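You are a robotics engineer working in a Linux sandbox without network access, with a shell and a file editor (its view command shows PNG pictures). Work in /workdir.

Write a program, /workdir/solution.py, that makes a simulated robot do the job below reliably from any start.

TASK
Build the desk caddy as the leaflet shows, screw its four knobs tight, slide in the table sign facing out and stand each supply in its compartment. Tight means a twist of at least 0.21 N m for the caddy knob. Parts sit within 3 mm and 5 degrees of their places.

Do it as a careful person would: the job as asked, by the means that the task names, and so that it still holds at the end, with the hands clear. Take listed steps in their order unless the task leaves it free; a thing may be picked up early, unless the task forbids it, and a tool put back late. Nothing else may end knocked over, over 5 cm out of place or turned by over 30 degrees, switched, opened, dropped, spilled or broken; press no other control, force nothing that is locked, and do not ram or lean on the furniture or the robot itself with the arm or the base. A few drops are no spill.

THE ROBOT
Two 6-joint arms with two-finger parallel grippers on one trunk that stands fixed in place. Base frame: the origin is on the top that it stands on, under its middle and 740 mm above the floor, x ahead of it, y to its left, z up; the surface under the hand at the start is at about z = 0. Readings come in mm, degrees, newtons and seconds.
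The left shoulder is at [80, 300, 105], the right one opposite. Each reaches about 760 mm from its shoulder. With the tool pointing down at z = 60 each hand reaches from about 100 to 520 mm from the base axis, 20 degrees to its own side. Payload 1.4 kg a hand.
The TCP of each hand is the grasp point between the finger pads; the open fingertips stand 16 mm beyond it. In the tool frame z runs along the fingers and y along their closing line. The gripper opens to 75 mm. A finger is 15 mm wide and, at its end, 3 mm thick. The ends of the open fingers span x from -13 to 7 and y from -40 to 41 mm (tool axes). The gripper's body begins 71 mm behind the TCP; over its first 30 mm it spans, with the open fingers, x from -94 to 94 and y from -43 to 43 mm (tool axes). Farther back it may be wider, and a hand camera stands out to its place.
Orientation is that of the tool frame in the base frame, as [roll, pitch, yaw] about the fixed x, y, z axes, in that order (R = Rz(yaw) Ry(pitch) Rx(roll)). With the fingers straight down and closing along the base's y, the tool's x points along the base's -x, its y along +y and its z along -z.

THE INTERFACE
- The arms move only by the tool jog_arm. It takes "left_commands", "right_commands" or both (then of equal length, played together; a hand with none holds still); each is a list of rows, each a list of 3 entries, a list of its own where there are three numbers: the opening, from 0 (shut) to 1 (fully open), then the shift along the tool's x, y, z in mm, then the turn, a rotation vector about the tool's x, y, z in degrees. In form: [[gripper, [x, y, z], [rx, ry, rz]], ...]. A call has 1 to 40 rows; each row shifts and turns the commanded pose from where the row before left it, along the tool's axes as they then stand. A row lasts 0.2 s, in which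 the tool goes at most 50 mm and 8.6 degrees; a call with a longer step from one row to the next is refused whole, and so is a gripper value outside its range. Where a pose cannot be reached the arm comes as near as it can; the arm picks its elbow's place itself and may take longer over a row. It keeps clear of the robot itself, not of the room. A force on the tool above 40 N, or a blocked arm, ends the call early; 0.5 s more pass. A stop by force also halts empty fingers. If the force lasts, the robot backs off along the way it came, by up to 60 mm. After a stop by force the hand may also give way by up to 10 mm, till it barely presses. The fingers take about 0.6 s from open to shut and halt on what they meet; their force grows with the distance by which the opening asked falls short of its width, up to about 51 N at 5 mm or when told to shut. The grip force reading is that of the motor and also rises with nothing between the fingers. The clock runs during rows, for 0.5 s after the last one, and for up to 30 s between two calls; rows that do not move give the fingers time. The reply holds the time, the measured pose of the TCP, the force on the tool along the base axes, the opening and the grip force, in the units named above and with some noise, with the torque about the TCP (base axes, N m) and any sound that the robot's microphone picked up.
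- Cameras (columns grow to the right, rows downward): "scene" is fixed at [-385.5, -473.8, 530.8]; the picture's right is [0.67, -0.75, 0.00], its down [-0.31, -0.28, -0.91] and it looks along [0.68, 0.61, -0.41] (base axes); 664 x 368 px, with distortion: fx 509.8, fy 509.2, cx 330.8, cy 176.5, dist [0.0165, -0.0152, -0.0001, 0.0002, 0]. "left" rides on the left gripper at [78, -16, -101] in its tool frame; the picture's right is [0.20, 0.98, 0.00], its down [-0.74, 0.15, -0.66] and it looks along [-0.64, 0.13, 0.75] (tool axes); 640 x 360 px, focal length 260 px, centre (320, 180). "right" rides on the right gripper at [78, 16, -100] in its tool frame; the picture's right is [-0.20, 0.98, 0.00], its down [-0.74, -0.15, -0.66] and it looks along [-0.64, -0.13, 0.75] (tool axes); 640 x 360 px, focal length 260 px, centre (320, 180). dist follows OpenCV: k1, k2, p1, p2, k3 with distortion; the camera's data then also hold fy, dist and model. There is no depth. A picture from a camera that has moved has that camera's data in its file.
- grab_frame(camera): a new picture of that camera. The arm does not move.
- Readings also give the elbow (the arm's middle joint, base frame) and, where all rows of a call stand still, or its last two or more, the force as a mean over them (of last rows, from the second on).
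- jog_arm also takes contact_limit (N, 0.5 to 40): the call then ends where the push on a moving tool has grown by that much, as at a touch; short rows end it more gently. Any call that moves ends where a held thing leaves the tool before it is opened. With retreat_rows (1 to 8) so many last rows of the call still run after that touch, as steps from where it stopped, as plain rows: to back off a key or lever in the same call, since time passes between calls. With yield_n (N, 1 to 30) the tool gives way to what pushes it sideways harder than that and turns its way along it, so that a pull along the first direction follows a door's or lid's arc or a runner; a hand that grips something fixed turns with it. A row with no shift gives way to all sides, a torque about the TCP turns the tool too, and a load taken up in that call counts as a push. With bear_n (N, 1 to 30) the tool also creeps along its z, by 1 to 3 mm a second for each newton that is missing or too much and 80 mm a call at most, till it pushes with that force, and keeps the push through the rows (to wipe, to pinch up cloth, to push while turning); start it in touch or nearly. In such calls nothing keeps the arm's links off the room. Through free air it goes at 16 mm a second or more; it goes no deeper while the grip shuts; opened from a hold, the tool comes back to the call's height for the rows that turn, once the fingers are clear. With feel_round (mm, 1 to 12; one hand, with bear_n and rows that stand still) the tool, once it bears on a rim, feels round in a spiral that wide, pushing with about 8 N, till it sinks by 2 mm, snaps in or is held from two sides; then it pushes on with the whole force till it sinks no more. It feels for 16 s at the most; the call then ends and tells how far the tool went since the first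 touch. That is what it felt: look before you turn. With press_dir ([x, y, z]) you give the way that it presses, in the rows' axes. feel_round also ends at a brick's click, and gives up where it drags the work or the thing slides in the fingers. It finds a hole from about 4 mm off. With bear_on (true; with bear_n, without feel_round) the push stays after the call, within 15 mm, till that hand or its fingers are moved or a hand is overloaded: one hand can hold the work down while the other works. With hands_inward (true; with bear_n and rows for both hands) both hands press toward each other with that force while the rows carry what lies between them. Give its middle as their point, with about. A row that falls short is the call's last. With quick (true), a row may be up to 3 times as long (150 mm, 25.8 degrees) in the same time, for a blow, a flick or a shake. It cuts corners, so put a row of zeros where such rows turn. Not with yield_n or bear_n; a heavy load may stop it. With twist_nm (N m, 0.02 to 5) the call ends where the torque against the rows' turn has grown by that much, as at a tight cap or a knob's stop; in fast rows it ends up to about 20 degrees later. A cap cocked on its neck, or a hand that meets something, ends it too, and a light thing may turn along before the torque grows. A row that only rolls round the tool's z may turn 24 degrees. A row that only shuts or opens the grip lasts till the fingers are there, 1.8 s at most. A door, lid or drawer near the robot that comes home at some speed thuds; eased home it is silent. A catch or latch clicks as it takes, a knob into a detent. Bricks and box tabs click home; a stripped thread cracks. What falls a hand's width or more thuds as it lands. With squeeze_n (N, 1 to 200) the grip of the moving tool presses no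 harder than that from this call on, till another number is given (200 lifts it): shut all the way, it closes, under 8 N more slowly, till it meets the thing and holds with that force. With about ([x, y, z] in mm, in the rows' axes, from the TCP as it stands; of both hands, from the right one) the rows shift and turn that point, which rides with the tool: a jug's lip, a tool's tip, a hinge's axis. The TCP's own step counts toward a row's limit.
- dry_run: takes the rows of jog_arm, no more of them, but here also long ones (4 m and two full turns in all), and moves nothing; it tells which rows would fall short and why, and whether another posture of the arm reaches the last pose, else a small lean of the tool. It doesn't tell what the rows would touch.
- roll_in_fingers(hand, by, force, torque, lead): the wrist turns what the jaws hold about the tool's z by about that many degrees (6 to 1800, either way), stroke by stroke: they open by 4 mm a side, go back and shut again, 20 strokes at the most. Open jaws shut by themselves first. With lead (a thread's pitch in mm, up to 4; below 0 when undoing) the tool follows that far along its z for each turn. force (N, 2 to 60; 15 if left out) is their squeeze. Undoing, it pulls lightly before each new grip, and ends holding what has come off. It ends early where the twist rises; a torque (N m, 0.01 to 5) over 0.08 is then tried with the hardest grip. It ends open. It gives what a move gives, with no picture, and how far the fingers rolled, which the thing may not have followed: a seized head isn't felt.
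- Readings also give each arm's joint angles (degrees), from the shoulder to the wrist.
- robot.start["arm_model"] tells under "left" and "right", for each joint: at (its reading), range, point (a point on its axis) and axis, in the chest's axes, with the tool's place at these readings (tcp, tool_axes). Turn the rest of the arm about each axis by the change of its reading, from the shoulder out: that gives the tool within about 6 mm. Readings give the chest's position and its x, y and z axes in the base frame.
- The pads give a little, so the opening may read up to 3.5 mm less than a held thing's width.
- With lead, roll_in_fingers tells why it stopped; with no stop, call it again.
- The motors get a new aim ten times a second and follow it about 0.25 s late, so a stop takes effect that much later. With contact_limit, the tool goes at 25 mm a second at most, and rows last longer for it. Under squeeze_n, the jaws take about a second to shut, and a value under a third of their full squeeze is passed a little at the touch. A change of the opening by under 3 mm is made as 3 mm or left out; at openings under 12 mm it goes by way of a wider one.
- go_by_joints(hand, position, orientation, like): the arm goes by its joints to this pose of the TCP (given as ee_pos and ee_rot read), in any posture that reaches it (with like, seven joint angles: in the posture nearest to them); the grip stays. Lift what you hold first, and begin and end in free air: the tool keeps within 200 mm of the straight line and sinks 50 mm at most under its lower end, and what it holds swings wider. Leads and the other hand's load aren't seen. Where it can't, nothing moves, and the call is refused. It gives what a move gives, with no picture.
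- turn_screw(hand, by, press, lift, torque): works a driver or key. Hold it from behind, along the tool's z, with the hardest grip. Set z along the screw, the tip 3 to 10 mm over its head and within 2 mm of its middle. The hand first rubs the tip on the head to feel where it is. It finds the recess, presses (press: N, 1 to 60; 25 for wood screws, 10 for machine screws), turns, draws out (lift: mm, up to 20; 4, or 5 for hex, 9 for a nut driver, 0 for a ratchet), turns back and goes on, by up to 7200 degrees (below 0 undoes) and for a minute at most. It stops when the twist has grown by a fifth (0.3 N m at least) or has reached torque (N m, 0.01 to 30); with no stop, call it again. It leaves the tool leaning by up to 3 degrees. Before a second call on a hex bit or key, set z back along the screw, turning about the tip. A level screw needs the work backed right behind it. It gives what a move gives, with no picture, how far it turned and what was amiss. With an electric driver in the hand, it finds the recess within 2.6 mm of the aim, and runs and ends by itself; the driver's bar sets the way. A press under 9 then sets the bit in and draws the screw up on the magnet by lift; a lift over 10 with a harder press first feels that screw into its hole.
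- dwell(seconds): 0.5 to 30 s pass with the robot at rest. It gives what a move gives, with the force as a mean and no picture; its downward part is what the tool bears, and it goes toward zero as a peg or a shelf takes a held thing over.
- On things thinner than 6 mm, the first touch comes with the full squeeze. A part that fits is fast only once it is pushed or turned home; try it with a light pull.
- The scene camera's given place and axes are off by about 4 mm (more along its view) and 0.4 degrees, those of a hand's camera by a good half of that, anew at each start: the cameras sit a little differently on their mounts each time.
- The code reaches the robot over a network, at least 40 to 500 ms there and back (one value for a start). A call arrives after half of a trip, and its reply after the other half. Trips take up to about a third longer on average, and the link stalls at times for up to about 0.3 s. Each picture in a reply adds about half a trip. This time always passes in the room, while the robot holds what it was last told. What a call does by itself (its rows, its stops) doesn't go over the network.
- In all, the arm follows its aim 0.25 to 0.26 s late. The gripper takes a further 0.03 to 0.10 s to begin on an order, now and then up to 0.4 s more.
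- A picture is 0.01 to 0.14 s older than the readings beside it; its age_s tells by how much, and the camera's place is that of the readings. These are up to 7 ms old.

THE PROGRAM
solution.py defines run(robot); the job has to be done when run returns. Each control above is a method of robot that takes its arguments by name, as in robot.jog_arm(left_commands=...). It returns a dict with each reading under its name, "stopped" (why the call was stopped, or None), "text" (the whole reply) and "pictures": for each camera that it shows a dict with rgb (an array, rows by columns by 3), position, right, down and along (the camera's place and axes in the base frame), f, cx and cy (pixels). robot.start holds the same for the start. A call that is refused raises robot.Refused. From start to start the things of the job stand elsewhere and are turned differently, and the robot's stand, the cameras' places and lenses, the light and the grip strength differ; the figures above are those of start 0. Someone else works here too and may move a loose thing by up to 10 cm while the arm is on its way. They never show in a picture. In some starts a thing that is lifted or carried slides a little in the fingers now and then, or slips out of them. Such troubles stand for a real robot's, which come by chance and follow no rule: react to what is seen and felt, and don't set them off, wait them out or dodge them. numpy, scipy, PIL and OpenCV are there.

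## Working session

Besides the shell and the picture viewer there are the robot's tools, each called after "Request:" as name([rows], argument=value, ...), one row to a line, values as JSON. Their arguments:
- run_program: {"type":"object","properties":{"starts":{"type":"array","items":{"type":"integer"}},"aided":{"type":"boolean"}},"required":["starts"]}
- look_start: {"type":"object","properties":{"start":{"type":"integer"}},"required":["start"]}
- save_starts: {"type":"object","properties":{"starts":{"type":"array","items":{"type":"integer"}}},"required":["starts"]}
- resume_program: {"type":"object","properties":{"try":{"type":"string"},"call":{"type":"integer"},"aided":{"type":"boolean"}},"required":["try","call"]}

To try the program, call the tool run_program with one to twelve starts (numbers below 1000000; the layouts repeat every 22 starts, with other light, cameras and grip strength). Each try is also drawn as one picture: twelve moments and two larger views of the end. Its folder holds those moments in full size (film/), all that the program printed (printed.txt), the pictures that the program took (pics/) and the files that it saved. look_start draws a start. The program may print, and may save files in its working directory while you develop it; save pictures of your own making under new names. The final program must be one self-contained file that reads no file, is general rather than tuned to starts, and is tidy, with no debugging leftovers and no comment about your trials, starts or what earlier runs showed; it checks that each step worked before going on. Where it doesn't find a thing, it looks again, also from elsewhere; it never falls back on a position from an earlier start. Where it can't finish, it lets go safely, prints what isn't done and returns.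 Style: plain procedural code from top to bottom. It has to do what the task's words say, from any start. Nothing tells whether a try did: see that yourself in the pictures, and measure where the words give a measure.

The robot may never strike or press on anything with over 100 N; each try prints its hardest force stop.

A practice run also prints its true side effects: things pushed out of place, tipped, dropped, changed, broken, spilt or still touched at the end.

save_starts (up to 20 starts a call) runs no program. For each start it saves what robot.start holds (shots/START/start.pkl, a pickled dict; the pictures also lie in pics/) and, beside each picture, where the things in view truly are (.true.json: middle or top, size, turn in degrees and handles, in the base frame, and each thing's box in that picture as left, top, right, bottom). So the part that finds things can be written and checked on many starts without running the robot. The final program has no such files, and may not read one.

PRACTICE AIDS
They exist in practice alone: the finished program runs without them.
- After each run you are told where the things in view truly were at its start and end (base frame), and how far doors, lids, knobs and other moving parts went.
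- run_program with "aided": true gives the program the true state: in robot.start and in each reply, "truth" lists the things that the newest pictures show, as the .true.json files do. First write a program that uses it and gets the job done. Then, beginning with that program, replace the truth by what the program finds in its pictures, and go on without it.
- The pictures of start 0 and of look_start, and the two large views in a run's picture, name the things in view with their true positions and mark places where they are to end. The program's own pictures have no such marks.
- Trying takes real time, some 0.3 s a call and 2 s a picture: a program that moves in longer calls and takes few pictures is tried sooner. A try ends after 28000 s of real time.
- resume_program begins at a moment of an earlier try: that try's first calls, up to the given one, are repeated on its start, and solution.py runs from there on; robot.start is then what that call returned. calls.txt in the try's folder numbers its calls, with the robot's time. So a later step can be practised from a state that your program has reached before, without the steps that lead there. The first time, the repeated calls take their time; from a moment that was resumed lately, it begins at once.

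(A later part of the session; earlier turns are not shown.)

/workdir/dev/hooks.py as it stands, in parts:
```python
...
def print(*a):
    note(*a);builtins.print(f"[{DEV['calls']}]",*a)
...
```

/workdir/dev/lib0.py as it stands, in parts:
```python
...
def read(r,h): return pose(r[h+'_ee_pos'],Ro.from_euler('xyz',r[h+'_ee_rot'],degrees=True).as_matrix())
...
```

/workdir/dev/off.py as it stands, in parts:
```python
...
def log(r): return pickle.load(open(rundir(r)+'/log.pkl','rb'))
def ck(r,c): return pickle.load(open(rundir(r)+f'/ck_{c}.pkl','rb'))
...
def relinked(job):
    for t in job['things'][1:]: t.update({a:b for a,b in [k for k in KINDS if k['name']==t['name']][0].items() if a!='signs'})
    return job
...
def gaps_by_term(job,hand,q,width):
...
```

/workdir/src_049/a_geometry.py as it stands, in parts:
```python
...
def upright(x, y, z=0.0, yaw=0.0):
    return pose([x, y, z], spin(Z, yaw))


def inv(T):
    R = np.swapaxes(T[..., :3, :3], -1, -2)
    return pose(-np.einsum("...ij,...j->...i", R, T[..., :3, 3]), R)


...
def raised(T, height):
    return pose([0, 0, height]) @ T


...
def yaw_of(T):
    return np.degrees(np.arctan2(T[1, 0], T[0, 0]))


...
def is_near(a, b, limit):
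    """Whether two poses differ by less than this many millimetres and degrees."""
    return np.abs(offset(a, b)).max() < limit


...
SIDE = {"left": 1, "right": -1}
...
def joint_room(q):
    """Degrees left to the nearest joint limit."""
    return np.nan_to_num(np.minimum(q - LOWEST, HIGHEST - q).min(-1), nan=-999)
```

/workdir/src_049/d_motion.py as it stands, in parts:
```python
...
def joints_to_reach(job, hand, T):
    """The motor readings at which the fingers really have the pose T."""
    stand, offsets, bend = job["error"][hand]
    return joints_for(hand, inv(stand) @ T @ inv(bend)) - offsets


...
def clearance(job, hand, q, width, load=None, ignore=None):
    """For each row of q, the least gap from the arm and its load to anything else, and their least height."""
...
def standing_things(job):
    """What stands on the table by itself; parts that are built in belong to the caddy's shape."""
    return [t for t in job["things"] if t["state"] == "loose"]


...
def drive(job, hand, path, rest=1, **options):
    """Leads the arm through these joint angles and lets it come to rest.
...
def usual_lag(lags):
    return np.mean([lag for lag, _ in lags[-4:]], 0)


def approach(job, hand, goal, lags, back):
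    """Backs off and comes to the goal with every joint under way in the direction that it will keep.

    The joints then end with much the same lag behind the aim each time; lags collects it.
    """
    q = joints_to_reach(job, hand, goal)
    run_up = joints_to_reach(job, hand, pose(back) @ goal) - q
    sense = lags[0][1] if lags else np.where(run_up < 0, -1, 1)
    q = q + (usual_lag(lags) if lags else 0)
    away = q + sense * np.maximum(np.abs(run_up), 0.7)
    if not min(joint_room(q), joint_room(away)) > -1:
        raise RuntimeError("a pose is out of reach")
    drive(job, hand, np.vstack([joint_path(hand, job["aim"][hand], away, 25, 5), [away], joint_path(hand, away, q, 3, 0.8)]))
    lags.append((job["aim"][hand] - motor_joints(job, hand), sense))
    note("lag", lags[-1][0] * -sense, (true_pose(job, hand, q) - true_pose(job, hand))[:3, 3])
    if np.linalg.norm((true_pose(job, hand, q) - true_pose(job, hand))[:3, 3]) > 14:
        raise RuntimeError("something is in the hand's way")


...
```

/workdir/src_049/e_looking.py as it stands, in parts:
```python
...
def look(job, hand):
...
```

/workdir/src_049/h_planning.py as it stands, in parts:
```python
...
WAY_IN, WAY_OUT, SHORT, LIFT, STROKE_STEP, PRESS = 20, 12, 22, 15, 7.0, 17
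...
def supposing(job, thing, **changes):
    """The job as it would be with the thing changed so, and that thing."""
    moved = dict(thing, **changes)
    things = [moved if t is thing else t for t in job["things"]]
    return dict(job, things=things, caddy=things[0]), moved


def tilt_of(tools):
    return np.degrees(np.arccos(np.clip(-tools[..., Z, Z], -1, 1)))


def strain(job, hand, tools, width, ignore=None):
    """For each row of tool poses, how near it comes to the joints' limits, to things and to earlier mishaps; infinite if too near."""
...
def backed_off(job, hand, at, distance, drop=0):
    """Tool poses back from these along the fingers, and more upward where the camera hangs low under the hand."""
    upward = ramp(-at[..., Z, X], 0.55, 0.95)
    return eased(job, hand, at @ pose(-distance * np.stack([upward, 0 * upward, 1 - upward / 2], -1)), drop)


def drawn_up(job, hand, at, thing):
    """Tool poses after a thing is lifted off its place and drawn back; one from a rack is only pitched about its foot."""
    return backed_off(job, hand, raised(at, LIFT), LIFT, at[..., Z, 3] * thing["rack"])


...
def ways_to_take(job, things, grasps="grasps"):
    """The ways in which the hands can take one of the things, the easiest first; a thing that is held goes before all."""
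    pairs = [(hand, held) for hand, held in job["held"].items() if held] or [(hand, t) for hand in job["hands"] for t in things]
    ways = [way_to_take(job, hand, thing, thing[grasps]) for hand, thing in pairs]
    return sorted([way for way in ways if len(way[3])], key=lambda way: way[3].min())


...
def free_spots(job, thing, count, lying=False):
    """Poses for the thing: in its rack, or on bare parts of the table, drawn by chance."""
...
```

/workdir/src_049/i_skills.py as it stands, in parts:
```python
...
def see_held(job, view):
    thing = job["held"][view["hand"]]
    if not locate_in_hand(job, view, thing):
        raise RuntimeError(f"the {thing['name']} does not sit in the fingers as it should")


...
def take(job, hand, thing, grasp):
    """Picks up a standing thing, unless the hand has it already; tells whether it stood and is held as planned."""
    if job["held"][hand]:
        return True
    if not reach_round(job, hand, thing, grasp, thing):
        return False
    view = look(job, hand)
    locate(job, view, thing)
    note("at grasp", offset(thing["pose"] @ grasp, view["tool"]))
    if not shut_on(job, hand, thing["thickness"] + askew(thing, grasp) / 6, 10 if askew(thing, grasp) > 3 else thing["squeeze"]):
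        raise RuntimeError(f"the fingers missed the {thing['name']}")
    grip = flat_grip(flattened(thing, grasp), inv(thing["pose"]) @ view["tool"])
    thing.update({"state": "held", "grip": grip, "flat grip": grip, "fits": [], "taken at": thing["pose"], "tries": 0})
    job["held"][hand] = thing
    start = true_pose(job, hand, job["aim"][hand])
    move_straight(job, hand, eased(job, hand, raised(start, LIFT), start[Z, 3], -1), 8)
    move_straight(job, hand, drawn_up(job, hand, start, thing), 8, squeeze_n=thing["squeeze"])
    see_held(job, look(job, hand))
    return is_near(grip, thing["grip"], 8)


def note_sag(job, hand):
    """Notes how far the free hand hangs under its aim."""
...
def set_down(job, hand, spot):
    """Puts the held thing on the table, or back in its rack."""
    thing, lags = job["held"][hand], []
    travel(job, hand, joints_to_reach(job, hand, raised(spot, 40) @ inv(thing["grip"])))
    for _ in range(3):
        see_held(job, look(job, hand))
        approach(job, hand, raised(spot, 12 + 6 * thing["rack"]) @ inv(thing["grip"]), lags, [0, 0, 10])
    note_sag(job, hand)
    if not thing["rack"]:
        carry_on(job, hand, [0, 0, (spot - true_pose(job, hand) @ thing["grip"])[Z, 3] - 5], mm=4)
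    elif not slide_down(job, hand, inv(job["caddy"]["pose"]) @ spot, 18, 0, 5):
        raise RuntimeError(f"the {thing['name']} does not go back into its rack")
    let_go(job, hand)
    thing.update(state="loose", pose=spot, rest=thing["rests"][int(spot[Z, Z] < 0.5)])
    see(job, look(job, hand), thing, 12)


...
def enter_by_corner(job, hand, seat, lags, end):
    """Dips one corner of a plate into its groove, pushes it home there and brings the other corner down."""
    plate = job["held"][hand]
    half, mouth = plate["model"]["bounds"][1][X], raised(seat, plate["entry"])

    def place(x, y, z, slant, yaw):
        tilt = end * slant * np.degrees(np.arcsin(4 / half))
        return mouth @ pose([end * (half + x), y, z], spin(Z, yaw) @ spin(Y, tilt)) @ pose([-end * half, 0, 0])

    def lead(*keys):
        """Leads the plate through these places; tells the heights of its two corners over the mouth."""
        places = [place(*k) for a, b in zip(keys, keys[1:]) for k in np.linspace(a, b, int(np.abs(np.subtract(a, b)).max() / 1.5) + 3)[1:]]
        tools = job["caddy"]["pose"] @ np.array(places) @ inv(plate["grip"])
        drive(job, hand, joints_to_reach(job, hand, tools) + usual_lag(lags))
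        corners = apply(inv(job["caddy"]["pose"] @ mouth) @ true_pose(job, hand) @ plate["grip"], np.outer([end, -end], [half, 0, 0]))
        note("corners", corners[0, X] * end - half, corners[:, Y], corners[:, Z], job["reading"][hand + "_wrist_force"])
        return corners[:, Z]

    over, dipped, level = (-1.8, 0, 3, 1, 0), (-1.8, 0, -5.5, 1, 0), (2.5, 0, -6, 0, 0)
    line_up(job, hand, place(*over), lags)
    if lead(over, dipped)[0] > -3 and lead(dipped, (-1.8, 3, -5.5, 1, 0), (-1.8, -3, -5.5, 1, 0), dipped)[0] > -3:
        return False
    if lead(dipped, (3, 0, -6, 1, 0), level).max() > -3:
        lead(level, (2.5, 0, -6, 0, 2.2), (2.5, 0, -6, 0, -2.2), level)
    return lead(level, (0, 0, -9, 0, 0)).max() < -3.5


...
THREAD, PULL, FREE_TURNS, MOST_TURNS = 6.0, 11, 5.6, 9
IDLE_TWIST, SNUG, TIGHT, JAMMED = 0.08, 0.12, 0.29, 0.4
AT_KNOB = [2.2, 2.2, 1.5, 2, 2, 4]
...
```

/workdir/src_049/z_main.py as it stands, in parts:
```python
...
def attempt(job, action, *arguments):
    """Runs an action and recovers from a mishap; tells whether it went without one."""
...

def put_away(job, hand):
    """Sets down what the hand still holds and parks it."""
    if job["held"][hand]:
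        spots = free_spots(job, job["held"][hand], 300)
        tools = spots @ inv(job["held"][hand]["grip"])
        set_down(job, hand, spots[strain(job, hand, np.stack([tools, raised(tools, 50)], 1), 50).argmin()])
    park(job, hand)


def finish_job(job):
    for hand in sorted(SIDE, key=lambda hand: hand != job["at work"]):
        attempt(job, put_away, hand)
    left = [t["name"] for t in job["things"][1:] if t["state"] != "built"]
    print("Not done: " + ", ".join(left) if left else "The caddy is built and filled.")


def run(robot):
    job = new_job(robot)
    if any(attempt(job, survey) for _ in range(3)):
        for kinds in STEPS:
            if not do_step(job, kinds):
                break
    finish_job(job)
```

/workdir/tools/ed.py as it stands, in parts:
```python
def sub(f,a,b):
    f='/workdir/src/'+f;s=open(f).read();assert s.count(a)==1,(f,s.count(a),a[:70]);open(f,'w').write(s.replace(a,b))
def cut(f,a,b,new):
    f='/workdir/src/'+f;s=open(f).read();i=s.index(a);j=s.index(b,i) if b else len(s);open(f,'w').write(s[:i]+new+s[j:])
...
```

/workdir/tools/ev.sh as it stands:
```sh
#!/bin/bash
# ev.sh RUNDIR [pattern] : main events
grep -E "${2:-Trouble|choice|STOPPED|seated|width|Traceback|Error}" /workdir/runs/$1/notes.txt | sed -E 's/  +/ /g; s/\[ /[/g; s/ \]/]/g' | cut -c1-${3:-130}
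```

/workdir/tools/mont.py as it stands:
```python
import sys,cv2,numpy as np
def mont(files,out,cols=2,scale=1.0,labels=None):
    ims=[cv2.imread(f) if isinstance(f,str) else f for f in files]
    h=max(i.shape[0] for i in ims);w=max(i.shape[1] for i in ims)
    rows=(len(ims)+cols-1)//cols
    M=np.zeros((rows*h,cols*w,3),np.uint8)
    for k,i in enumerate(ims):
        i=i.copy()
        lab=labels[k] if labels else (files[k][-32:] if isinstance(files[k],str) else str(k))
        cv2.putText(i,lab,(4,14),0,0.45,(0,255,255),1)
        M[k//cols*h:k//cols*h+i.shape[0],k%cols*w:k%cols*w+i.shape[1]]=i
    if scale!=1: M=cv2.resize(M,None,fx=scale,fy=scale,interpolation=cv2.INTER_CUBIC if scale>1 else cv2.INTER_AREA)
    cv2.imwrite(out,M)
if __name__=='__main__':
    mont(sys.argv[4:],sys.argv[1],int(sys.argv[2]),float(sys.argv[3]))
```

```bash
cd /workdir && python3 - <<'EOF'
exec(open('/workdir/tools/ed.py').read())
sub(S,"IDLE_TWIST, SNUG, TIGHT, JAMMED = 0.08, 0.12, 0.29, 0.4","IDLE_TWIST, SNUG, TIGHT, JAMMED = 0.08, 0.12, 0.29, 0.7")
sub(S,'''    def lead(*keys):
        """Leads the plate through these places; tells the heights of its two corners over the mouth."""
        places = [place(*k) for a, b in zip(keys, keys[1:]) for k in np.linspace(a, b, int(np.abs(np.subtract(a, b)).max() / 1.5) + 3)[1:]]
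        tools = job["caddy"]["pose"] @ np.array(places) @ inv(plate["grip"])
        drive(job, hand, joints_to_reach(job, hand, tools) + usual_lag(lags))
''','''    def postures(keys):
        return joints_to_reach(job, hand, job["caddy"]["pose"] @ np.array([place(*key) for key in keys]) @ inv(plate["grip"]))

    def lead(*keys):
        """Leads the plate through these places; tells the heights of its two corners over the mouth."""
        steps = [k for a, b in zip(keys, keys[1:]) for k in np.linspace(a, b, int(np.abs(np.subtract(a, b)).max() / 1.5) + 3)[1:]]
        drive(job, hand, postures(steps) + usual_lag(lags))
''')
sub(S,'''    over, dipped, level = (-1.8, 0, 3, 1, 0), (-1.8, 0, -5.5, 1, 0), (2.5, 0, -6, 0, 0)
''','''    room, other_room = (joint_room(postures([(0, 0, z, slant, 0) for z in (-6, 13)])).min() for slant in (1, -1))
    if room < min(other_room, 3):
        end = -end
    over, dipped, level = (-1.8, 0, 3, 1, 0), (-1.8, 0, -5.5, 1, 0), (2.5, 0, -6, 0, 0)
''')
sub(D,'''    away = q + sense * np.maximum(np.abs(run_up), 0.7)
    if not min(joint_room(q), joint_room(away)) > -1:
        raise RuntimeError("a pose is out of reach")
''','''    aways = q + sense * np.maximum(np.outer([1, 0.6, 0.3], np.abs(run_up)), 0.7)
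    away = aways[np.minimum(joint_room(aways), 0).argmax()]
    if not min(joint_room(q), joint_room(away)) > -1:
        raise RuntimeError("a pose is out of reach")
''')
sub(S,'''    see_held(job, look(job, hand))
    return is_near(grip, thing["grip"], 8)
''','''    see_held(job, look(job, hand))
    if is_near(grip, thing["grip"], 4):
        thing["taken at"] = view["tool"] @ thing["grip"]
    return is_near(grip, thing["grip"], 8)
''')
sub(S,'''        raise RuntimeError(f"the {thing['name']} does not go back into its rack")
''','''        thing["taken at"] = thing["taken at"] @ upright(*job["random"].normal(0, [2.5, 1.5]))
        raise RuntimeError(f"the {thing['name']} does not go back into its rack")
''')
cut(M,"def put_away(job, hand):","def run(robot):",'''def put_away(job, hand):
    """Sets down what the hand still holds."""
    spots = free_spots(job, job["held"][hand], 300)
    tools = spots @ inv(job["held"][hand]["grip"])
    set_down(job, hand, spots[strain(job, hand, np.stack([tools, raised(tools, 50)], 1), 50).argmin()])


def finish_job(job):
    """Frees and parks the hands; a plate that does not go back into its rack is left on the table."""
    for hand in sorted(SIDE, key=lambda hand: hand != job["at work"]):
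        for tries in range(4):
            if job["held"][hand]:
                if tries > 1:
                    job["held"][hand].update(rack=False, rests=[np.eye(4)])
                attempt(job, put_away, hand)
        any(attempt(job, park, hand) for _ in range(2))
    left = [t["name"] for t in job["things"][1:] if t["state"] != "built"]
    print("Not done: " + ", ".join(left) if left else "The caddy is built and filled.")


''')
EOF
grep -n "def upright" -A3 src/a_geometry.py; python3 - <<'EOF'
exec(open('/workdir/dev/off.py').read())
for l in log('049_start360'):
    if l[0]=='call' and l[1]==1128: print(l[-1]['text'][-500:])
EOF
bash tools/nt.sh 049_start352 215 330 "lag\|settle\|reach miss\|locate\|in hand\|lower\|line up" 200 | cut -c1-200
```

```text
36:def upright(x, y, z=0.0, yaw=0.0):
37-    return pose([x, y, z], spin(Z, yaw))
38-
39-
2.3, 7.8]
right_moment: [-0.51, -0.18, 0.11]
right_gripper_width: 27.0
right_finger_force: 50.9
right_joint angles: [104.5, -14.2, 0.0, 123.6, 71.1, 89.8, -81.6]
right_elbow: [71.0, -343.2, 360.9]
right hand out of reach, approached as far as the arm can: row 2 (row 2: the arm would meet the robot's body; short by 6.0 mm and 18.0 degrees)
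right joints allow a turn about the tool's z of: [0.0, -30.0]
chest position: [0.0, 0.1, 104.9]
chest axes: [[1.0, 0.0, 0.0], [0.0, 1.0, 0.0], [0.0, 0.0, 1.0]]
[215 391s] reach miss [-0.24 1.79 -22.13 0.28 0.09 0.39]
[216 394s] lag [0.07 0.56 -0.84 -0.38 0.02 0.08] [2.37 0.51 1.24]
[217 394s] locate caddy 0.93 0.97 [0.66 -0.1 -0.34 0.08 -0.07 0.16]
[217 394s] reach miss [1.33 2.42 0.91 0.17 0.08 0.15]
[218 397s] lag [0.06 0.26 -0.4 -0.12 -0.1 0.01] [1.46 0.04 0.71]
[219 397s] locate caddy 0.9 0.97 [0.29 -0.08 0.17 0. 0.02 -0.12]
[219 397s] reach miss [-0.32 -0.7 -0.36 -0.14 -0.13 -0.06]
[220 399s] settle [-0.38 -0. 0.54 0.17 0.16 -0.16]
[221 402s] width 23.5 24
[226 409s] locate caddy 0.86 0.96 [-2.3 -1.65 0.86 0.21 0.12 1.48]
[226 409s] CHECKPOINT before post
[226 409s] direct post 1.12
[226 409s] choice building_plans build left post 15.0 [54. 54. 6.6] -180.0
[229 414s] signs [-2.29 -3. -0.85 0.] [0. -0.03 -0.03 -0.01]
[229 414s] locate post 0.97 0.96 [-5.24 -14.37 0.84 0.32 0.83 -90.33]
[230 416s] CHECKPOINT before post
[230 416s] direct post 1.13
[230 416s] choice building_plans build left post 15.0 [54. 54. 6.6] -90.0
[233 421s] signs [0. -0.86 -1.47 -0.62] [-0.01 -2.29 -3.03 -0.88]
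[233 421s] locate post 0.92 0.96 [0.56 1.51 0.76 0.83 -0.22 0.39]
[234 421s] reach miss [1.99 -0.66 -20.92 -0.08 0.63 0.3]
[235 424s] lag [0.13 0.28 -0.87 -0.54 -0.09 0.35] [1.93 0.4 2.15]
[236 424s] signs [0. -0.85 -1.84 -0.98] [-0.01 -3.15 -4.5 -1.5]
[236 424s] locate post 0.87 0.95 [0.91 1.57 -1.31 -0.93 -0.08 -0.62]
[236 424s] reach miss [4.72 -0.13 -0.23 -0.27 -0.83 -0.37]
[237 427s] lag [0.45 -0.16 -0.5 -0.22 0.06 0.65] [2.96 -1.04 3.24]
[238 427s] signs [0. -0.87 -1.9 -1.03] [-0.01 -4. -6.34 -2.48]
[238 427s] locate post 0.99 0.96 [-0.24 -0.57 0.59 0.25 0.12 0.46]
[238 427s] reach miss [0.82 1.09 1.53 0.57 0.3 0.33]
[239 429s] settle [-0.85 0.31 -2.75 -0.29 -0.02 -0.17]
[240 430s] settle [-1.08 -0.2 1.74 -0.25 -0.22 0.03]
[241 430s] signs [0. -0.88 -1.88 -1.] [-0.01 -4.87 -8.24 -3.52]
[241 430s] locate post 0.98 0.94 [0.48 0.3 -0.11 -0.28 -0.26 -0.56]
[241 430s] at grasp [-0.56 0.03 1.49 -0.64 -0.5 -0.45]
[242 433s] width 23.2 24.0
[245 436s] in hand post 0.88 0.88 [-0.19 0.35 1.72 -0.14 -0.27 -0.24] [-0.19 0.35 1.72 -0.14 -0.27 -0.24]
[248 440s] locate caddy 0.87 0.96 [1.46 -1.38 -1.21 -0.2 -0.14 0.17]
[248 440s] in hand post 0.92 0.92 [-0.01 -0.04 0.14 0.16 0.05 0.18] [-0.2 0.3 1.86 0.03 -0.22 -0.06]
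[248 440s] CHECKPOINT over the seat post
[250 445s] lag [-0. -0.35 -0.61 -0.02 0.03 -0.06] [2.37 -0.26 1.86]
[251 445s] locate caddy 0.89 0.94 [0.79 0.27 0.1 -0.03 0.02 0.25]
[251 445s] in hand post 0.91 0.91 [0.01 -0.01 0.05 0.08 -0.01 0.11] [-0.18 0.31 1.84 0.02 -0.25 -0.04]
[251 445s] line up miss [1.61 -1.87 -1.87 -0.19 -0.06 -0.21]
[252 448s] lag [0.21 -0.16 -0.61 0.04 0.16 0.22] [2.63 0.25 2.41]
[253 448s] locate caddy 0.89 0.95 [-0.26 -0.06 0.09 -0.01 0.01 0.01]
[253 448s] in hand post 0.89 0.89 [0.02 0.01 -0.03 -0.04 -0.03 -0.07] [-0.17 0.32 1.81 -0.02 -0.28 -0.13]
[253 448s] line up miss [0.36 -0.25 -0.66 -0.31 -0.07 0.05]
[254 450s] lower 66.5 [-0.62 0.07 67.75 -0.22 -0.07 0.04] [1.5, -2.0, 1.8]
[255 452s] lower 56.44 [-0.7 0.02 56.55 -0.22 -0.07 0.04] [3.4, -1.2, 2.7]
[256 454s] lower 48.38 [-0.93 0.01 49.25 -0.22 -0.07 0.04] [1.6, -1.2, 2.8]
[257 455s] lower 40.31 [-0.8 0.21 40.75 -0.22 -0.06 -0.06] [2.9, -1.4, 1.9]
[258 457s] lower 32.25 [-0.66 0.04 31.76 -0.12 -0.06 -0.06] [1.7, -0.3, 1.0]
[259 459s] lower 24.19 [-0.57 0.18 24.87 -0.02 -0.06 -0.06] [2.5, -1.0, 1.6]
[260 460s] lower 16.12 [-0.89 0.26 16.5 0.07 0.04 -0.03] [1.1, -0.4, 1.7]
[261 462s] lower 8.06 [-0.53 0.49 9.84 0.27 0.15 -0.11] [1.1, 0.0, 2.6]
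[262 464s] lower -3.0 [-0.12 0.57 1.66 0.47 0.16 -0.11] [1.7, -0.1, 6.7]
[266 468s] locate caddy 0.79 0.85 [0.03 0.53 0.02 -0.06 -0. 0.22]
[266 468s] seated post 0.91 0.97 [0.35 -2.74 1.34 -1.28 -0.31 1.69]
[266 468s] CHECKPOINT before post
[266 468s] direct post 1.97
[266 468s] choice building_plans build left post 15.0 [-54. -54. 6.6] 90.0
[269 475s] signs [-1.24 -0.47 0. -0.77] [-0. -0.08 -0.11 -0.04]
[269 475s] locate post 0.96 0.93 [1.08 -0.42 1.96 -0.34 1.83 178.97]
[270 477s] CHECKPOINT before post
[270 477s] direct post 1.73
[270 477s] choice building_plans build left post 15.0 [-54. 54. 6.6] -180.0
[273 482s] signs [0. -0.58 -1.5 -0.92] [-0.11 -0.8 -1.24 -0.55]
[273 482s] locate post 0.94 0.95 [1.97 -0.24 -0.69 -0.56 -0.22 -0.15]
[274 482s] reach miss [4.81 -0.01 -19.8 -0.22 0.53 -0.2]
[275 485s] lag [0.25 0.53 -1.22 -0.73 0.05 0.52] [2.82 0.28 1.78]
[276 485s] signs [0. -0.43 -1.3 -0.87] [-0.11 -1.39 -2.75 -1.46]
[276 485s] locate post 1.0 0.96 [0.09 -2.16 0.04 0.07 0.01 -0.32]
[276 485s] reach miss [2.99 3.53 1.11 -0.04 -0.07 -0.05]
[277 488s] lag [0.28 0.33 -1. -0.39 0.12 0.43] [3.18 0.73 2.29]
[278 488s] signs [0. -0.31 -1.2 -0.89] [-0.11 -1.82 -4.04 -2.34]
[278 488s] locate post 0.94 0.95 [0.1 0.18 -0.27 -0.03 0.15 -0.34]
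[278 488s] reach miss [0.94 -0.49 0.03 0.04 0.15 -0.47]
[279 490s] settle [-0.39 0.42 -1.29 -0.1 -0.15 -0.18]
[280 490s] signs [0. -0.67 -1.48 -0.81] [-0.11 -2.13 -5.25 -3.23]
[280 490s] locate post 0.92 0.97 [-0.62 0.25 0.37 0.61 -0.05 1.78]
[280 490s] at grasp [-0.96 0.81 -0.75 0.95 -0.1 1.38]
[281 493s] width 23.2 24.0
[284 496s] in hand post 0.86 0.86 [-0.33 -0.88 0.17 -1.04 -0.73 0.12] [-0.33 -0.88 0.17 -1.04 -0.73 0.12]
[287 502s] locate caddy 0.9 0.93 [0.27 0.22 0.32 0.23 -0. -0.19]
[287 502s] in hand post 0.87 0.87 [0.01 0.14 -0.12 0.14 0.71 0.42] [-0.32 -0.74 0.05 -0.9 -0.02 0.54]
[287 502s] CHECKPOINT over the seat post
[289 507s] lag [-0.35 -0.23 -0.49 -0.08 -0.14 -0.18] [1.67 -0.32 1.62]
[290 507s] locate caddy 0.89 0.92 [-0.2 -0.16 -0.06 -0.08 0.09 -0.16]
[290 507s] in hand post 0.9 0.9 [-0.08 0.12 -0.03 0.16 0.39 0.34] [-0.41 -0.7 0.08 -0.81 0.02 0.67]
[290 507s] line up miss [-1.65 -0.46 -1.6 0.27 0.59 0.23]
[291 510s] lag [-0.36 -0.28 -0.42 0.22 -0.04 -0.25] [2.76 -0.65 1.3]
[292 510s] locate caddy 0.88 0.93 [-0.04 -0.04 0.05 0.02 -0.03 0.03]
[292 510s] in hand post 0.93 0.93 [-0.09 0.16 0.09 0.27 -0.04 0.13] [-0.42 -0.58 0.16 -0.63 -0.06 0.67]
[292 510s] line up miss [-1.45 -0.18 0.33 -0.07 0.16 0.07]
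[293 513s] lag [-0.51 -0.26 -0.51 0.01 -0.3 -0.56] [2.2 -0.3 1.69]
[294 513s] locate caddy 0.9 0.94 [0.19 0.06 0.19 0.02 -0.04 0.08]
[294 513s] in hand post 0.9 0.9 [-0.06 0.04 -0.03 0.06 0.05 0.1] [-0.43 -0.68 0.09 -0.8 0.01 0.7]
[294 513s] line up miss [0.05 -0.06 -0.42 0.12 -0.05 0.2]
[295 516s] lower 66.5 [-0.44 0.19 72.35 0.03 -0.65 0.28] [1.3, -0.8, 8.5]
[296 518s] lower 85.5 [0.32 0.59 85.54 0.03 -0.45 0.38] [-1.4, 0.8, -3.4]
[297 520s] lag [-0.27 -0.18 -0.44 0.08 -0.12 -0.08] [1.89 -0.79 1.58]
[298 520s] locate caddy 0.89 0.93 [-0.49 0.15 -0.12 0.01 0.08 -0.05]
[298 520s] in hand post 0.84 0.84 [0.06 0.01 -0.05 -0.05 0.02 -0.02] [-0.35 -0.68 0.04 -0.86 -0. 0.64]
[298 520s] line up miss [0.21 0.88 -0.01 0.12 0.08 -0.07]
[299 523s] lag [-0.11 -0.54 -0.59 0. -0.11 0.1] [1.9 -1.54 1.34]
[300 523s] locate caddy 0.89 0.94 [0.19 -0.01 -0. 0.02 -0.08 -0.07]
[300 523s] in hand post 0.89 0.89 [-0.01 0.04 0.11 0.06 -0.09 0.09] [-0.42 -0.65 0.19 -0.75 -0.09 0.76]
[300 523s] line up miss [-0.08 0.91 0.29 -0.04 -0.24 -0.03]
[301 526s] lower 66.5 [0.15 0.48 67.06 -0.05 -0.04 -0.03] [3.2, -0.6, 1.8]
[302 528s] lower 56.44 [0.29 1.18 55.94 -0.05 0.06 0.17] [2.3, -1.7, 2.8]
[303 529s] lower 48.38 [0.3 0.68 47.62 -0.05 0.16 0.07] [3.2, -1.3, 1.9]
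[304 531s] lower 40.31 [0.05 0.81 39.22 -0.06 0.15 0.17] [1.7, -1.6, 2.5]
[305 533s] lower 32.25 [-0. 0.57 32.02 -0.05 0.16 0.07] [2.4, -0.8, 2.5]
[306 534s] lower 24.19 [-0.1 0.44 22.92 -0.06 0.15 0.07] [3.1, -1.0, 2.1]
[307 536s] lower 16.12 [0.1 0.54 15.43 -0.05 0.05 0.07] [1.6, -1.5, 1.2]
[308 538s] lower 8.06 [0.3 0.83 7.17 -0.05 -0.15 0.17] [1.7, -0.6, 0.7]
[309 539s] lower -3.0 [0.63 0.39 -0.71 -0.15 -0.35 0.15] [0.9, 0.1, 4.2]
[313 544s] locate caddy 0.82 0.82 [0.92 0.54 -0.02 0.08 -0.02 0.09]
[313 544s] seated post 0.75 0.96 [-0.97 -0.55 -0.31 -0.52 0.83 0.35]
[313 544s] CHECKPOINT before post
[313 544s] direct post inf
[313 544s] Trouble: no hand can get on with the post
[314 554s] CHECKPOINT before post
[314 554s] direct post inf
[314 554s] Trouble: no hand can get on with the post
[315 562s] CHECKPOINT before post
[315 562s] direct post inf
[315 562s] Trouble: no hand can get on with the post
[316 571s] CHECKPOINT before post
[316 571s] direct post inf
[316 571s] choice thinning_plans relay left knob 0.0 [395.12 530.5 0.] -144.5
[319 583s] locate knob 0.94 0.92 [0.25 2. 1.25 0.75 -0.56 -0.]
[320 583s] reach miss [-2.31 0.2 -13.93 0.34 -1.09 0.08]
[321 586s] lag [0. 0.21 -0.77 -0.47 -0.11 -0.23] [1.43 -1.06 1.87]
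[322 586s] locate knob 0.96 0.95 [0.07 0.6 -0.11 0.19 0.1 -0.01]
[322 586s] reach miss [0.13 -1.68 1.76 -0.08 -0.03 0.23]
[323 589s] settle [0.32 0.33 -1.58 -0.17 0.07 0.03]
[324 589s] locate knob 0.92 0.94 [-0.1 0.12 -0.16 -0.11 -0.05 -0.]
[324 589s] at grasp [0.19 0.49 -1.74 -0.09 0.16 0.03]
[325 592s] width 26.7 27.6
[328 594s] in hand knob 0.84 0.84 [0.21 -0.03 -0.04 0.49 -0.15 0.] [0.21 -0.03 -0.04 0.49 -0.15 0.]
```

```bash
cd /workdir && cat dev/w1.py; ls runs/049_start352 runs/049_start352/film; cat dev/map.py | head -30
```

```text
exec(open('/workdir/dev/off.py').read())
import time
np.set_printoptions(precision=2,suppress=True,linewidth=200)
note=print
for r,n,name in (('045_start347',1715,'glue stick'),('045_start340',1205,'crayon tube')):
    job=ck(r,n)
    T={t['name']:t for t in job['things']}
    s=T[name]
    print(r,[(t['name'],t['pose'][:3,3].round(),round(yaw_of(t['pose']))) for t in standing_things(job)],job['troubles'])
    print('far',np.interp([-400,-350,-300,-250,-200,-150],*job['far edge']))
    ways=ways_to_take(job,[s])
    for w in ways: print(w[0],len(w[2]),np.sort(w[3])[:8],tilt_of(w[2][np.argsort(w[3])])[:8])
    print('best way',best_way(job,ways)[:2],'with relay',strain_with_relay(job,[s]))
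    for t in standing_things(job):
        if t is s: continue
        j2,_=supposing(job,t,state='lost') if t is not job['caddy'] else supposing(job,t,pose=upright(250,0,0,yaw_of(t['pose'])))
        w2=ways_to_take(j2,[s])
        print('without',t['name'],[(w[0],len(w[2]),w[3].min().round(1)) for w in w2],best_way(j2,w2)[:2],strain_with_relay(j2,[s]), 'its ways',[(w[0],len(w[2]),w[3].min().round(1)) for w in ways_to_take(job,[t])] if t is not job['caddy'] else '')
runs/049_start352:
calls.txt
ck_172.pkl
ck_193.pkl
ck_211.pkl
ck_226.pkl
ck_230.pkl
ck_248.pkl
ck_266.pkl
ck_270.pkl
ck_287.pkl
ck_313.pkl
ck_314.pkl
ck_315.pkl
ck_316.pkl
ck_341.pkl
ck_368.pkl
ck_369.pkl
ck_370.pkl
ck_371.pkl
ck_372.pkl
ck_373.pkl
film
film.png
log.pkl
notes.txt
pics
printed.txt
solution.py

runs/049_start352/film:
00_0s.png
01_25s.png
02_69s.png
03_91s.png
04_121s.png
05_172s.png
06_220s.png
07_330s.png
08_407s.png
09_502s.png
10_709s.png
11_750s.png
exec(open('/workdir/dev/off.py').read())
# map.py RUN ck,ck : top view of what is believed
def top(job,s=.8):
    im=np.full((int(900*s),int(1500*s),3),255,np.uint8);c=job['caddy']['pose'][1,3]
    px=lambda p:np.stack([(750-(p[...,1]-c))*s,(750-p[...,0])*s],-1).astype(np.int32)
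    for p in px(job['clutter'].data): cv2.circle(im,tuple(map(int,p)),2,(170,170,170),-1)
    y,f=job['far edge'];cv2.polylines(im,[px(np.c_[f,y])],False,(0,0,255),1)
    for t in job['racks']+[t for t in job['things'] if t['state']=='loose']:
        P=px(apply(t['pose'],t['model']['points']));cv2.polylines(im,[cv2.convexHull(P)],True,(200,0,0) if 'name' in t else (0,100,180),1)
        if 'name' in t: cv2.putText(im,t['name'][:10],tuple(map(int,P.mean(0)+[8,-8])),0,.4,(0,0,0),1)
    cv2.line(im,*[tuple(map(int,p)) for p in px(apply(job['caddy']['pose'],np.array([[-40,-60,0],[40,-60,0.]])))],(0,0,255),3)
    for h in SIDE: cv2.circle(im,tuple(map(int,px(arm_root(h)))),30,(0,150,0),1)
    return im[:,int(250*s):int(1250*s)]
if __name__=='__main__' and 'map.py' in sys.argv[0]:
    cv2.imwrite('/workdir/v/v2.png',np.hstack([top(ck(sys.argv[1],int(c))) for c in sys.argv[2].split(',')]))
```

```bash
cd /workdir && python3 dev/map.py 049_start352 313,373 && cat > dev/x3.py <<'EOF'
exec(open('/workdir/dev/off.py').read())
job=relinked(ck('049_start352',313))
print([(t['name'],t['pose'][:3,3].round(),round(yaw_of(t['pose']))) for t in standing_things(job)],job['troubles'],job['hands'],job['side edges'],job['back wall'])
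s=[t for t in standing_things(job) if t['name']=='post'][0]
print(s['pose'])
hand='left'
at=s['pose']@s['grasps']
before=backed_off(job,hand,at,s['standoff'])
tools=np.stack([at,before,backed_off(job,hand,at,SHORT+5),drawn_up(job,hand,at,s)],1)
q=joints_to_reach(job,hand,tools);room=joint_room(q).min(1)
j2=supposing(job,s,margin=-3)[0]
res=[]
for n in np.nonzero(room>1)[0]:
    g,h=clearance(j2,hand,q[n],s['thickness']+WAY_IN)
    res.append((g.min(),n,g.argmin(),room[n]))
for g,n,k,r in sorted(res)[::-1][:12]: print(round(g,1),n,k,round(r,1),round(float(tilt_of(at[n]))),round(yaw_of(at[n])),gaps_by_term(j2,hand,q[n,k],s['thickness']+WAY_IN)[:3])
print([(w[0],len(w[2]),w[3].min()) for w in ways_to_take(job,[s])])
EOF
python3 dev/x3.py; bash tools/ev.sh 049_start352 "choice\|Trouble" 150 | tail -12
```

```text
[('caddy', array([262., 213.,   0.]), 60), ('glue bottle', array([ 73., 125.,   0.]), 0), ('crayon tube', array([367.,  59.,   0.]), 0), ('glue stick', array([ 126., -158.,    0.]), 0), ('pencil tube', array([221., -61.,   0.]), 0), ('red wall', array([203., 405.,   5.]), -90), ('yellow wall', array([291., 402.,   5.]), -90), ('green wall', array([337., 405.,   5.]), -90), ('blue wall', array([248., 405.,   5.]), -90), ('upper divider', array([296.,  45.,   5.]), -90), ('lower divider', array([256.,  45.,   5.]), -90), ('table sign', array([191.,  45.,   5.]), -90), ('post', array([186., 443.,  12.]), 117), ('knob', array([407., 352.,   0.]), 0), ('knob', array([141., -47.,   0.]), 0), ('knob', array([375., -65.,   0.]), 0), ('knob', array([400., 181.,   0.]), 0)] 0 ['left', 'right'] (np.float64(-1000.0), np.float64(1000.0)) 715.0
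[[ -0.     0.01   1.   186.1 ]
 [  0.    -1.     0.01 442.97]
 [  1.     0.     0.    12.  ]
 [  0.     0.     0.     1.  ]]
-14.6 87 0 4.5 34 173 [(-14.6, 'hand', 32, 'green wall'), (-12.5, 'hand', 28, 'yellow wall'), (-8.2, 'hand', 18, 'rack')]
-14.7 81 0 6.5 32 -180 [(-14.7, 'hand', 32, 'green wall'), (-12.4, 'hand', 28, 'yellow wall'), (-10.9, 'hand', 18, 'rack')]
-14.9 29 0 8.3 28 -180 [(-14.9, 'hand', 34, 'green wall'), (-13.7, 'hand', 28, 'yellow wall'), (-8.6, 'hand', 18, 'rack')]
-15.1 93 0 6.5 34 -172 [(-15.1, 'hand', 36, 'green wall'), (-12.4, 'hand', 28, 'yellow wall'), (-11.0, 'hand', 26, 'rack')]
-15.8 28 0 6.3 35 -180 [(-15.8, 'hand', 36, 'green wall'), (-11.0, 'hand', 28, 'yellow wall'), (-9.1, 'hand', 18, 'rack')]
-22.6 80 0 2.8 40 -180 [(-22.6, 'hand', 36, 'green wall'), (-12.0, 'hand', 26, 'rack'), (-10.9, 'hand', 32, 'rack')]
-22.7 92 0 5.8 41 -170 [(-22.7, 'hand', 36, 'green wall'), (-17.3, 'hand', 32, 'rack'), (-16.6, 'hand', 26, 'rack')]
[]
```

View /workdir/v/v2.png

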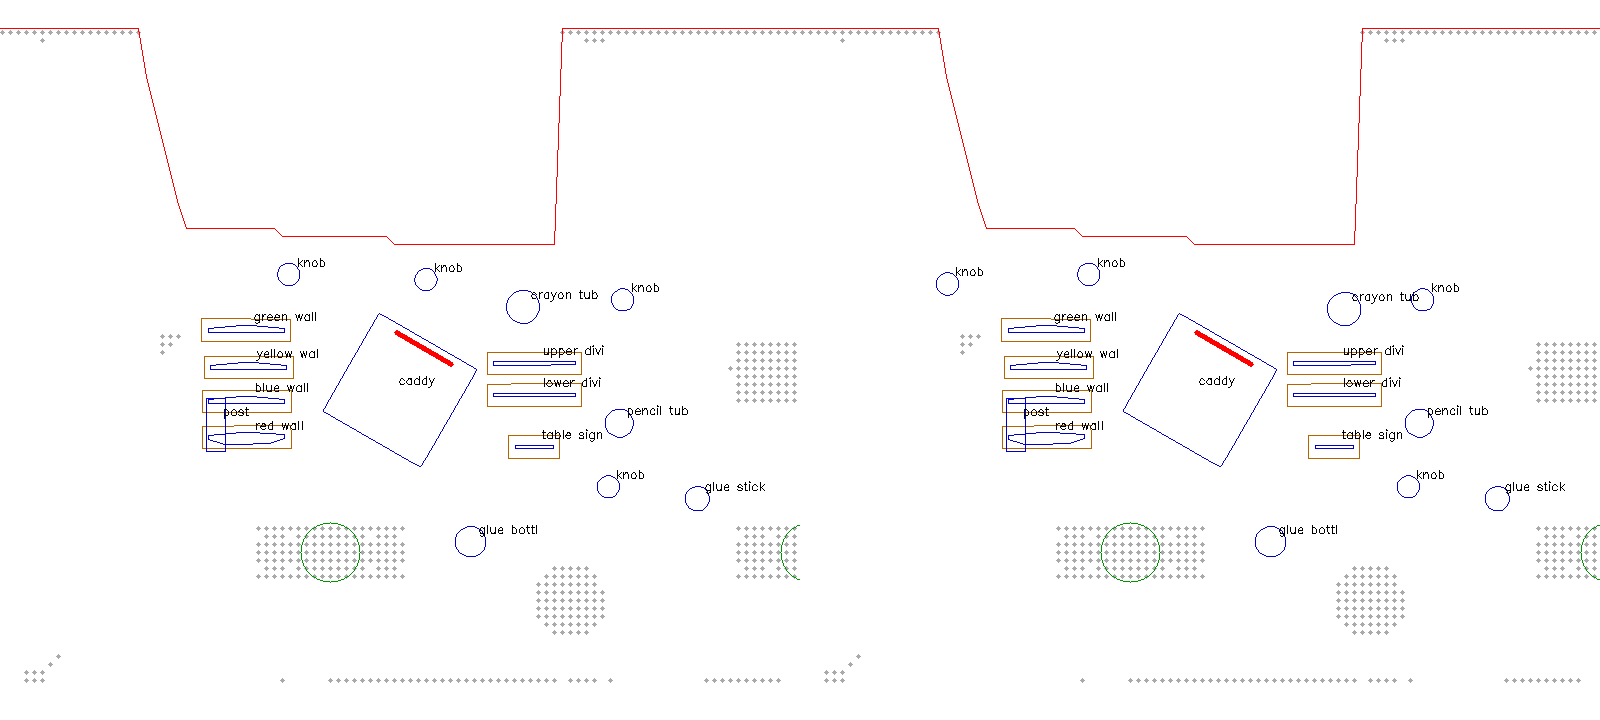

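```bash
cd /workdir && cat src/g_finding.py; sed -n 1,77p src/f_survey.py
```

```text
def table_share(views, points):
    """For each point, how much of the sight of it goes through to the bare table."""
    sight, table = np.zeros((2, len(points)))
    for view in views:
        weight = clear_sight(view, points)
        weight = weight ** 2 * (weight > 0.04)
        sight, table = sight + weight, table + weight * view["like"][TABLE][nearest_pixels(view, points)]
    return table / (sight + 1e-9)


def map_room(job, views):
    """Notes where the leaflets and the walls begin, and where the table is covered by something unknown."""
    for view in views:
        note_cover(job, view)
    places = table_places(10)
    x, y = places[:, 0, X], places[0, :, Y]
    bare = table_share(views, places.reshape(-1, 3)).reshape(len(x), len(y)) > 0.15
    covered = ~ndimage.binary_opening(bare, np.ones((3, 3))) & (x > NEAREST_LEAFLET)[:, None]
    far = np.where(ndimage.binary_opening(covered, np.ones((7, 9))), x[:, None], x[-1]).min(0) - 5
    job["far edge"], job["back wall"] = (y, ndimage.minimum_filter1d(far, 5)), np.percentile(far, 85)
    lanes = y[bare[x < NEAREST_LEAFLET].mean(0) > 0.25]
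    job["side edges"] = (lanes.min(initial=-NEAREST_WALL), lanes.max(initial=NEAREST_WALL))
    job["clutter"] = KDTree(places[~bare][is_vacant(job, places[~bare], 25), :2])


def note_cover(job, view):
    """Notes for each pixel how far off the nearest known thing is that covers it."""
    view["cover"] = np.full(view["rgb"].shape[:2], 1e4, np.float32)
    middles = [(apply(inv(view["camera"]) @ t["pose"], t["model"]["points"].mean(0)), t) for t in standing_things(job)]
    for middle, thing in sorted(middles, key=lambda m: -m[0][Z]):
        if middle[Z] > 80:
            outline = project(view, apply(thing["pose"], thing["model"]["points"])).astype(np.int32)
            cv2.fillConvexPoly(view["cover"], cv2.convexHull(outline), float(middle[Z]))


def clear_sight(view, points):
    """How well the view shows each point, where no known thing is in the way."""
    depth = apply(inv(view["camera"]), points)[..., Z]
    return sight_of(view["camera"], view["free"], points) * (depth < view["cover"][nearest_pixels(view, points)])


def agreement(views, poses, marks, colours):
    """For each pose, how well the views agree that these marks have one of these colours."""
    points = apply(poses, np.array(marks, float))
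    sight, match = np.full(points.shape[:2], 0.1), np.zeros(points.shape[:2])
    for view in views:
        near = np.flatnonzero(sight_of(view["camera"], view["free"], points[:, 0]) > 0.06)
        weight = clear_sight(view, points[near].reshape(-1, 3)).reshape(-1, len(marks))
        image = np.max([widened(view, colour, 4) for colour in colours], 0)
        sight[near] += weight
        match[near] += weight * image[nearest_pixels(view, points[near])].T
    return (match / sight).mean(1)


def grounded(job, places):
    """These places, on the table or on the base."""
    on_base = np.abs(apply(inv(job["caddy"]["pose"]), places)[:, :2]).max(1) < 70
    return np.c_[places[:, :2], FLOOR * on_base]


def is_vacant(job, places, margin=8):
    """Which of these places are not taken by anything known."""
    spots = grounded(job, places)[:, None] + [0, 0, 9]
    return np.min([gap_to_room(job, spots, 0)] + [gap_to_thing(t, spots, margin) for t in standing_things(job)], 0) > 0


def solitude(job, places):
    """Less than 1 for places within something large and unknown."""
    return 1 - 0.5 * ramp(job["clutter"].query_ball_point(places[:, :2], 60, return_length=True), 20, 50)


def likely_poses(job, views, thing):
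    """Where the thing may be, the best first: its colours are there and not round about."""
    marks, colours, (reach, _, length) = thing["marks"], thing["colours"], thing["model"]["bounds"][1]
    rest, places = centred(thing, thing["rest"]), grounded(job, table_places(6).reshape(-1, 3))
    places = places[is_vacant(job, places) & (is_lying(thing) | (places[:, Z] == 0))]
    first = agreement(views, pose(places) @ rest, marks[np.abs(apply(rest, marks)[:, :2]).max(1) < 1], colours)
    first -= agreement(views, pose(places), [(0, 0, 15 + (2 * reach if is_lying(thing) else length))], colours) / 2
    places = places[np.argsort(-first * solitude(job, places))[:max(1, min(700, (first > 0.2).sum()))]]
    poses = (pose(places[:, None], spin(Z, np.arange(0, 360.0, 10 if has_heading(thing) else 360))) @ rest).reshape(-1, 4, 4)
    about = np.array([*(spin(Z, np.arange(0, 360.0, 90)) @ [reach + 14, 0, 0.7 * length]), (0, 0, length + 14), (0, 0, -14)])
    scores = agreement(views, poses, marks, colours) - agreement(views, poses, about[apply(rest, about)[:, Z] > 0], colours)
    scores *= solitude(job, poses[:, :3, 3])
    if thing["rack"]:
        scores *= ramp(agreement(views, poses, RACK_MARKS, [BROWN]), -0.1, 0.5)
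    found = []
    while len(found) < 5 + thing["count"] and scores.max() > 0.15:
        found.append(poses[scores.argmax()])
        note("likely", thing["name"], scores.max(), found[-1][:2, 3], yaw_of(found[-1]))
        scores[np.linalg.norm((poses - found[-1])[:, :2, 3], axis=1) < 35] = 0
    return found


def confirm(job, views, thing):
    """Fits the thing to the views that show its supposed place best; tells how well they bear it out."""
    corners, marks = apply(thing["pose"], np.array(thing["model"]["bounds"])), apply(thing["pose"], thing["marks"])
    sights = np.array([sight_of(v["camera"], v["free"], corners).min() * (clear_sight(v, marks) > 0).mean() for v in views])
    found, matches = [], []
    for n in np.argsort(-sights)[:min(6, (sights > 0.06).sum())]:
        matches.append(locate(job, views[n], thing, 24 if thing["thickness"] > 28 else 12))
        if matches[-1]:
            found.append([*thing["pose"][:3, 3], yaw_of(thing["pose"] @ inv(thing["rest"]))])
            shift = np.subtract(found, found[-1])
            shift = np.median(np.c_[shift[:, :3], wrap(shift[:, 3], 360 / len(thing["signs"]))], 0)
            thing["pose"] = levelled(pose(shift[:3]) @ turned(thing["pose"], shift[3]), thing["rest"])
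    note("confirm", thing["name"], thing["pose"][:2, 3], np.array(matches))
    return sum(sorted(matches)[-3:]) / np.clip(len(matches), 1.3, 3)


def find(job, views, kind):
    """Looks in the views for the lost things of this kind."""
    for rest in kind["rests"]:
        lost, candidates = [t for t in lost_things(job) if t["name"] == kind["name"]], []
        for view in views if lost else []:
            note_cover(job, view)
        for guess in likely_poses(job, views, dict(lost[0], rest=rest)) if lost else []:
            seen = dict(lost[0], rest=pose([0, 0, guess[Z, 3]], rest[:3, :3]), pose=guess, signs=0 * lost[0]["signs"], state="loose")
            candidates.append((confirm(job, views, seen), seen))
        for match, seen in sorted(candidates, key=lambda c: -c[0]):
            if lost and match > 0.45 and is_vacant(job, apply(seen["pose"], seen["marks"][:1]))[0]:
                lost.pop(0).update(seen)
                job["racks"] += [rack_of(seen)] * seen["rack"]
                note("found", seen["name"], match, seen["pose"][:3, 3], yaw_of(seen["pose"]), seen["signs"])


def lost_things(job):
    return [t for t in job["things"] if t["state"] == "lost"]


def pushed_aside(job):
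    """The things that can no longer stand where they were seen, since the caddy has come there."""
    return [t for t in standing_things(job)[1:]
            if not is_lying(t) and gap_to_thing(job["caddy"], raised(t["pose"], 3)[None, :3, 3], t["thickness"] / 2) < -5]


def find_caddy(job, views):
    """Looks in the views for the caddy near where it was."""
    seen = [dict(job["caddy"]) for _ in views]
    matches = [locate(job, view, caddy, 112) for view, caddy in zip(views, seen)]
    if max(matches, default=0) > 0.4:
        job["caddy"].update(seen[np.argmax(matches)], state="loose")


def look_round(job, places, count, earlier=()):
    """Takes up to count pictures of these places with each hand that is near them."""
    views = []
    for hand in job["hands"]:
        near = places[np.linalg.norm(places - arm_root(hand), axis=1) < 660]
        if len(near) > len(places) / 5:
            views += look_over(job, hand, near[::1 + len(near) // 400], count, [*earlier, *views])
    return views


def survey(job):
    """Maps the table and finds the things on it, with closer looks at all that is not bare table."""
    views = get_bearings(job)
    map_room(job, views)
    for _ in range(3):
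        views += look_round(job, np.pad(job["clutter"].data, ((0, 0), (0, 1))), 4, views)
        for kind in KINDS:
            find(job, views, kind)
        map_room(job, views)
        if not lost_things(job):
            break
    job["floor"] = OVER_CLUTTER


def search(job, thing):
    """Looks for a lost thing, first round where it was last seen and then farther off."""
    job["floor"], views, places = OVER_EVERYTHING, [], table_places(25).reshape(-1, 3)
    for hand in [hand for hand in job["hands"] if not job["held"][hand]]:
        job["opening"][hand] = 0
    for radius, count in ((150, 3), (300, 4), (2000, 8)):
        near = places[np.linalg.norm(places - thing.get("pose", job["caddy"]["pose"])[:3, 3], axis=1) < radius]
        views += look_round(job, near[gap_to_room(job, near[:, None], 0) > 0], count, views)
        if thing is job["caddy"]:
            find_caddy(job, views)
        else:
            find(job, views, thing)
        if thing["state"] != "lost":
            job["floor"] = OVER_CLUTTER
            return
    raise RuntimeError(f"the {thing['name']} is nowhere to be seen")


# ---------------------------------------------------------------- finding everything on the table

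def table_places(step):
    """A grid over the part of the table that the arms may reach."""
    return np.stack(np.meshgrid(np.arange(-100, 721, step), np.arange(-1000, 1061, step), [0.0], indexing="ij"), -1)[:, :, 0]


def seen_at(view, image, points):
    """The image's values where these points appear."""
    return sample(image, project(view, points.reshape(-1, 3)).reshape(-1, points.shape[-2], 2)).reshape(points.shape[:-1])


def widened(view, colour, pixels):
    return cv2.dilate(view["like"][colour].astype(np.float32), np.ones((pixels, pixels)))


def base_guesses(views):
    """Poses at which a view shows a wooden square with the four stripes round it, the best first."""
    guesses, places = [], table_places(10).reshape(-1, 3)
    inner = np.array([(x, y, FLOOR) for x in (-40, 0, 40) for y in (-40, 0, 40)])
    stripe = np.array([(x, y, FLOOR) for x in (-22, 0, 22) for y in (-54, -63, -72)])
    for view in views:
        sight = sight_of(view["camera"], view["free"], places)
        near = np.flatnonzero((sight > 0.15) & (places[:, X] < 480))
        near = near[seen_at(view, view["like"][WOOD], places[near, None] + inner).mean(1) > 0.5] if len(near) else near
        if len(near):
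            poses = (pose(places[near])[:, None] @ pose(R=spin(Z, np.arange(0, 360.0, 10))))[:800].reshape(-1, 4, 4)
            stripes = [seen_at(view, widened(view, colour, 5), apply(poses @ upright(0, 0, 0, 90 * k), stripe))
                       for k, colour in enumerate((RED, YELLOW, GREEN, BLUE))]
            scores = np.reshape(stripes, (4, -1, 3, 3)).max(3).mean((0, 2))
            scores *= seen_at(view, view["like"][WOOD], apply(poses, inner)).mean(1)
            guesses.append((scores.max() * sight[near[scores.argmax() // 36]] ** 0.2, poses[scores.argmax()], view))
    return sorted(guesses, key=lambda guess: -guess[0])


def nearest_hands(job, place):
    return sorted(job["hands"], key=lambda hand: np.linalg.norm(arm_root(hand) - place))


def places_near(hand, radius):
    places = table_places(45).reshape(-1, 3)
    return places[(np.linalg.norm(places - arm_root(hand), axis=1) < radius) & (places[:, X] < 560)]


def get_bearings(job):
    """Looks over the table with both hands, finds the base and calibrates on it; returns the views."""
    views, sightings, open_views, job["hands"] = [], [], {}, list(SIDE)
    for hand in SIDE:
        set_opening(job, hand, 75)
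        open_views[hand] = [look(job, hand)]
        park(job, hand)
        open_views[hand].append(look(job, hand))
        set_opening(job, hand, 0)
    for _ in range(3):
        for hand in SIDE:
            views += look_over(job, hand, places_near(hand, 680), 8, [v for v in views if v["hand"] == hand])
            measure_tint(job, [v for v in views + open_views[hand] if v["hand"] == hand])
            measure_mount(job, open_views[hand])
        for view in views:
            place_camera(job, view)
        for score, job["caddy"]["pose"], view in base_guesses(views)[:6]:
            note("base guess", score, job["caddy"]["pose"][:2, 3], yaw_of(job["caddy"]["pose"]))
            if sight_base(job, view, sightings, 18):
                break
        if sightings:
            break
    else:
        raise RuntimeError("the base is nowhere to be seen")
    job["caddy"]["state"] = "loose"
    for hand in nearest_hands(job, job["caddy"]["pose"][:3, 3]):
        if not calibrate(job, hand, sightings, views):
            job["hands"].remove(hand)
    for view in views:
        place_camera(job, view)
    return [view for view in views if view["hand"] in job["hands"]]
```

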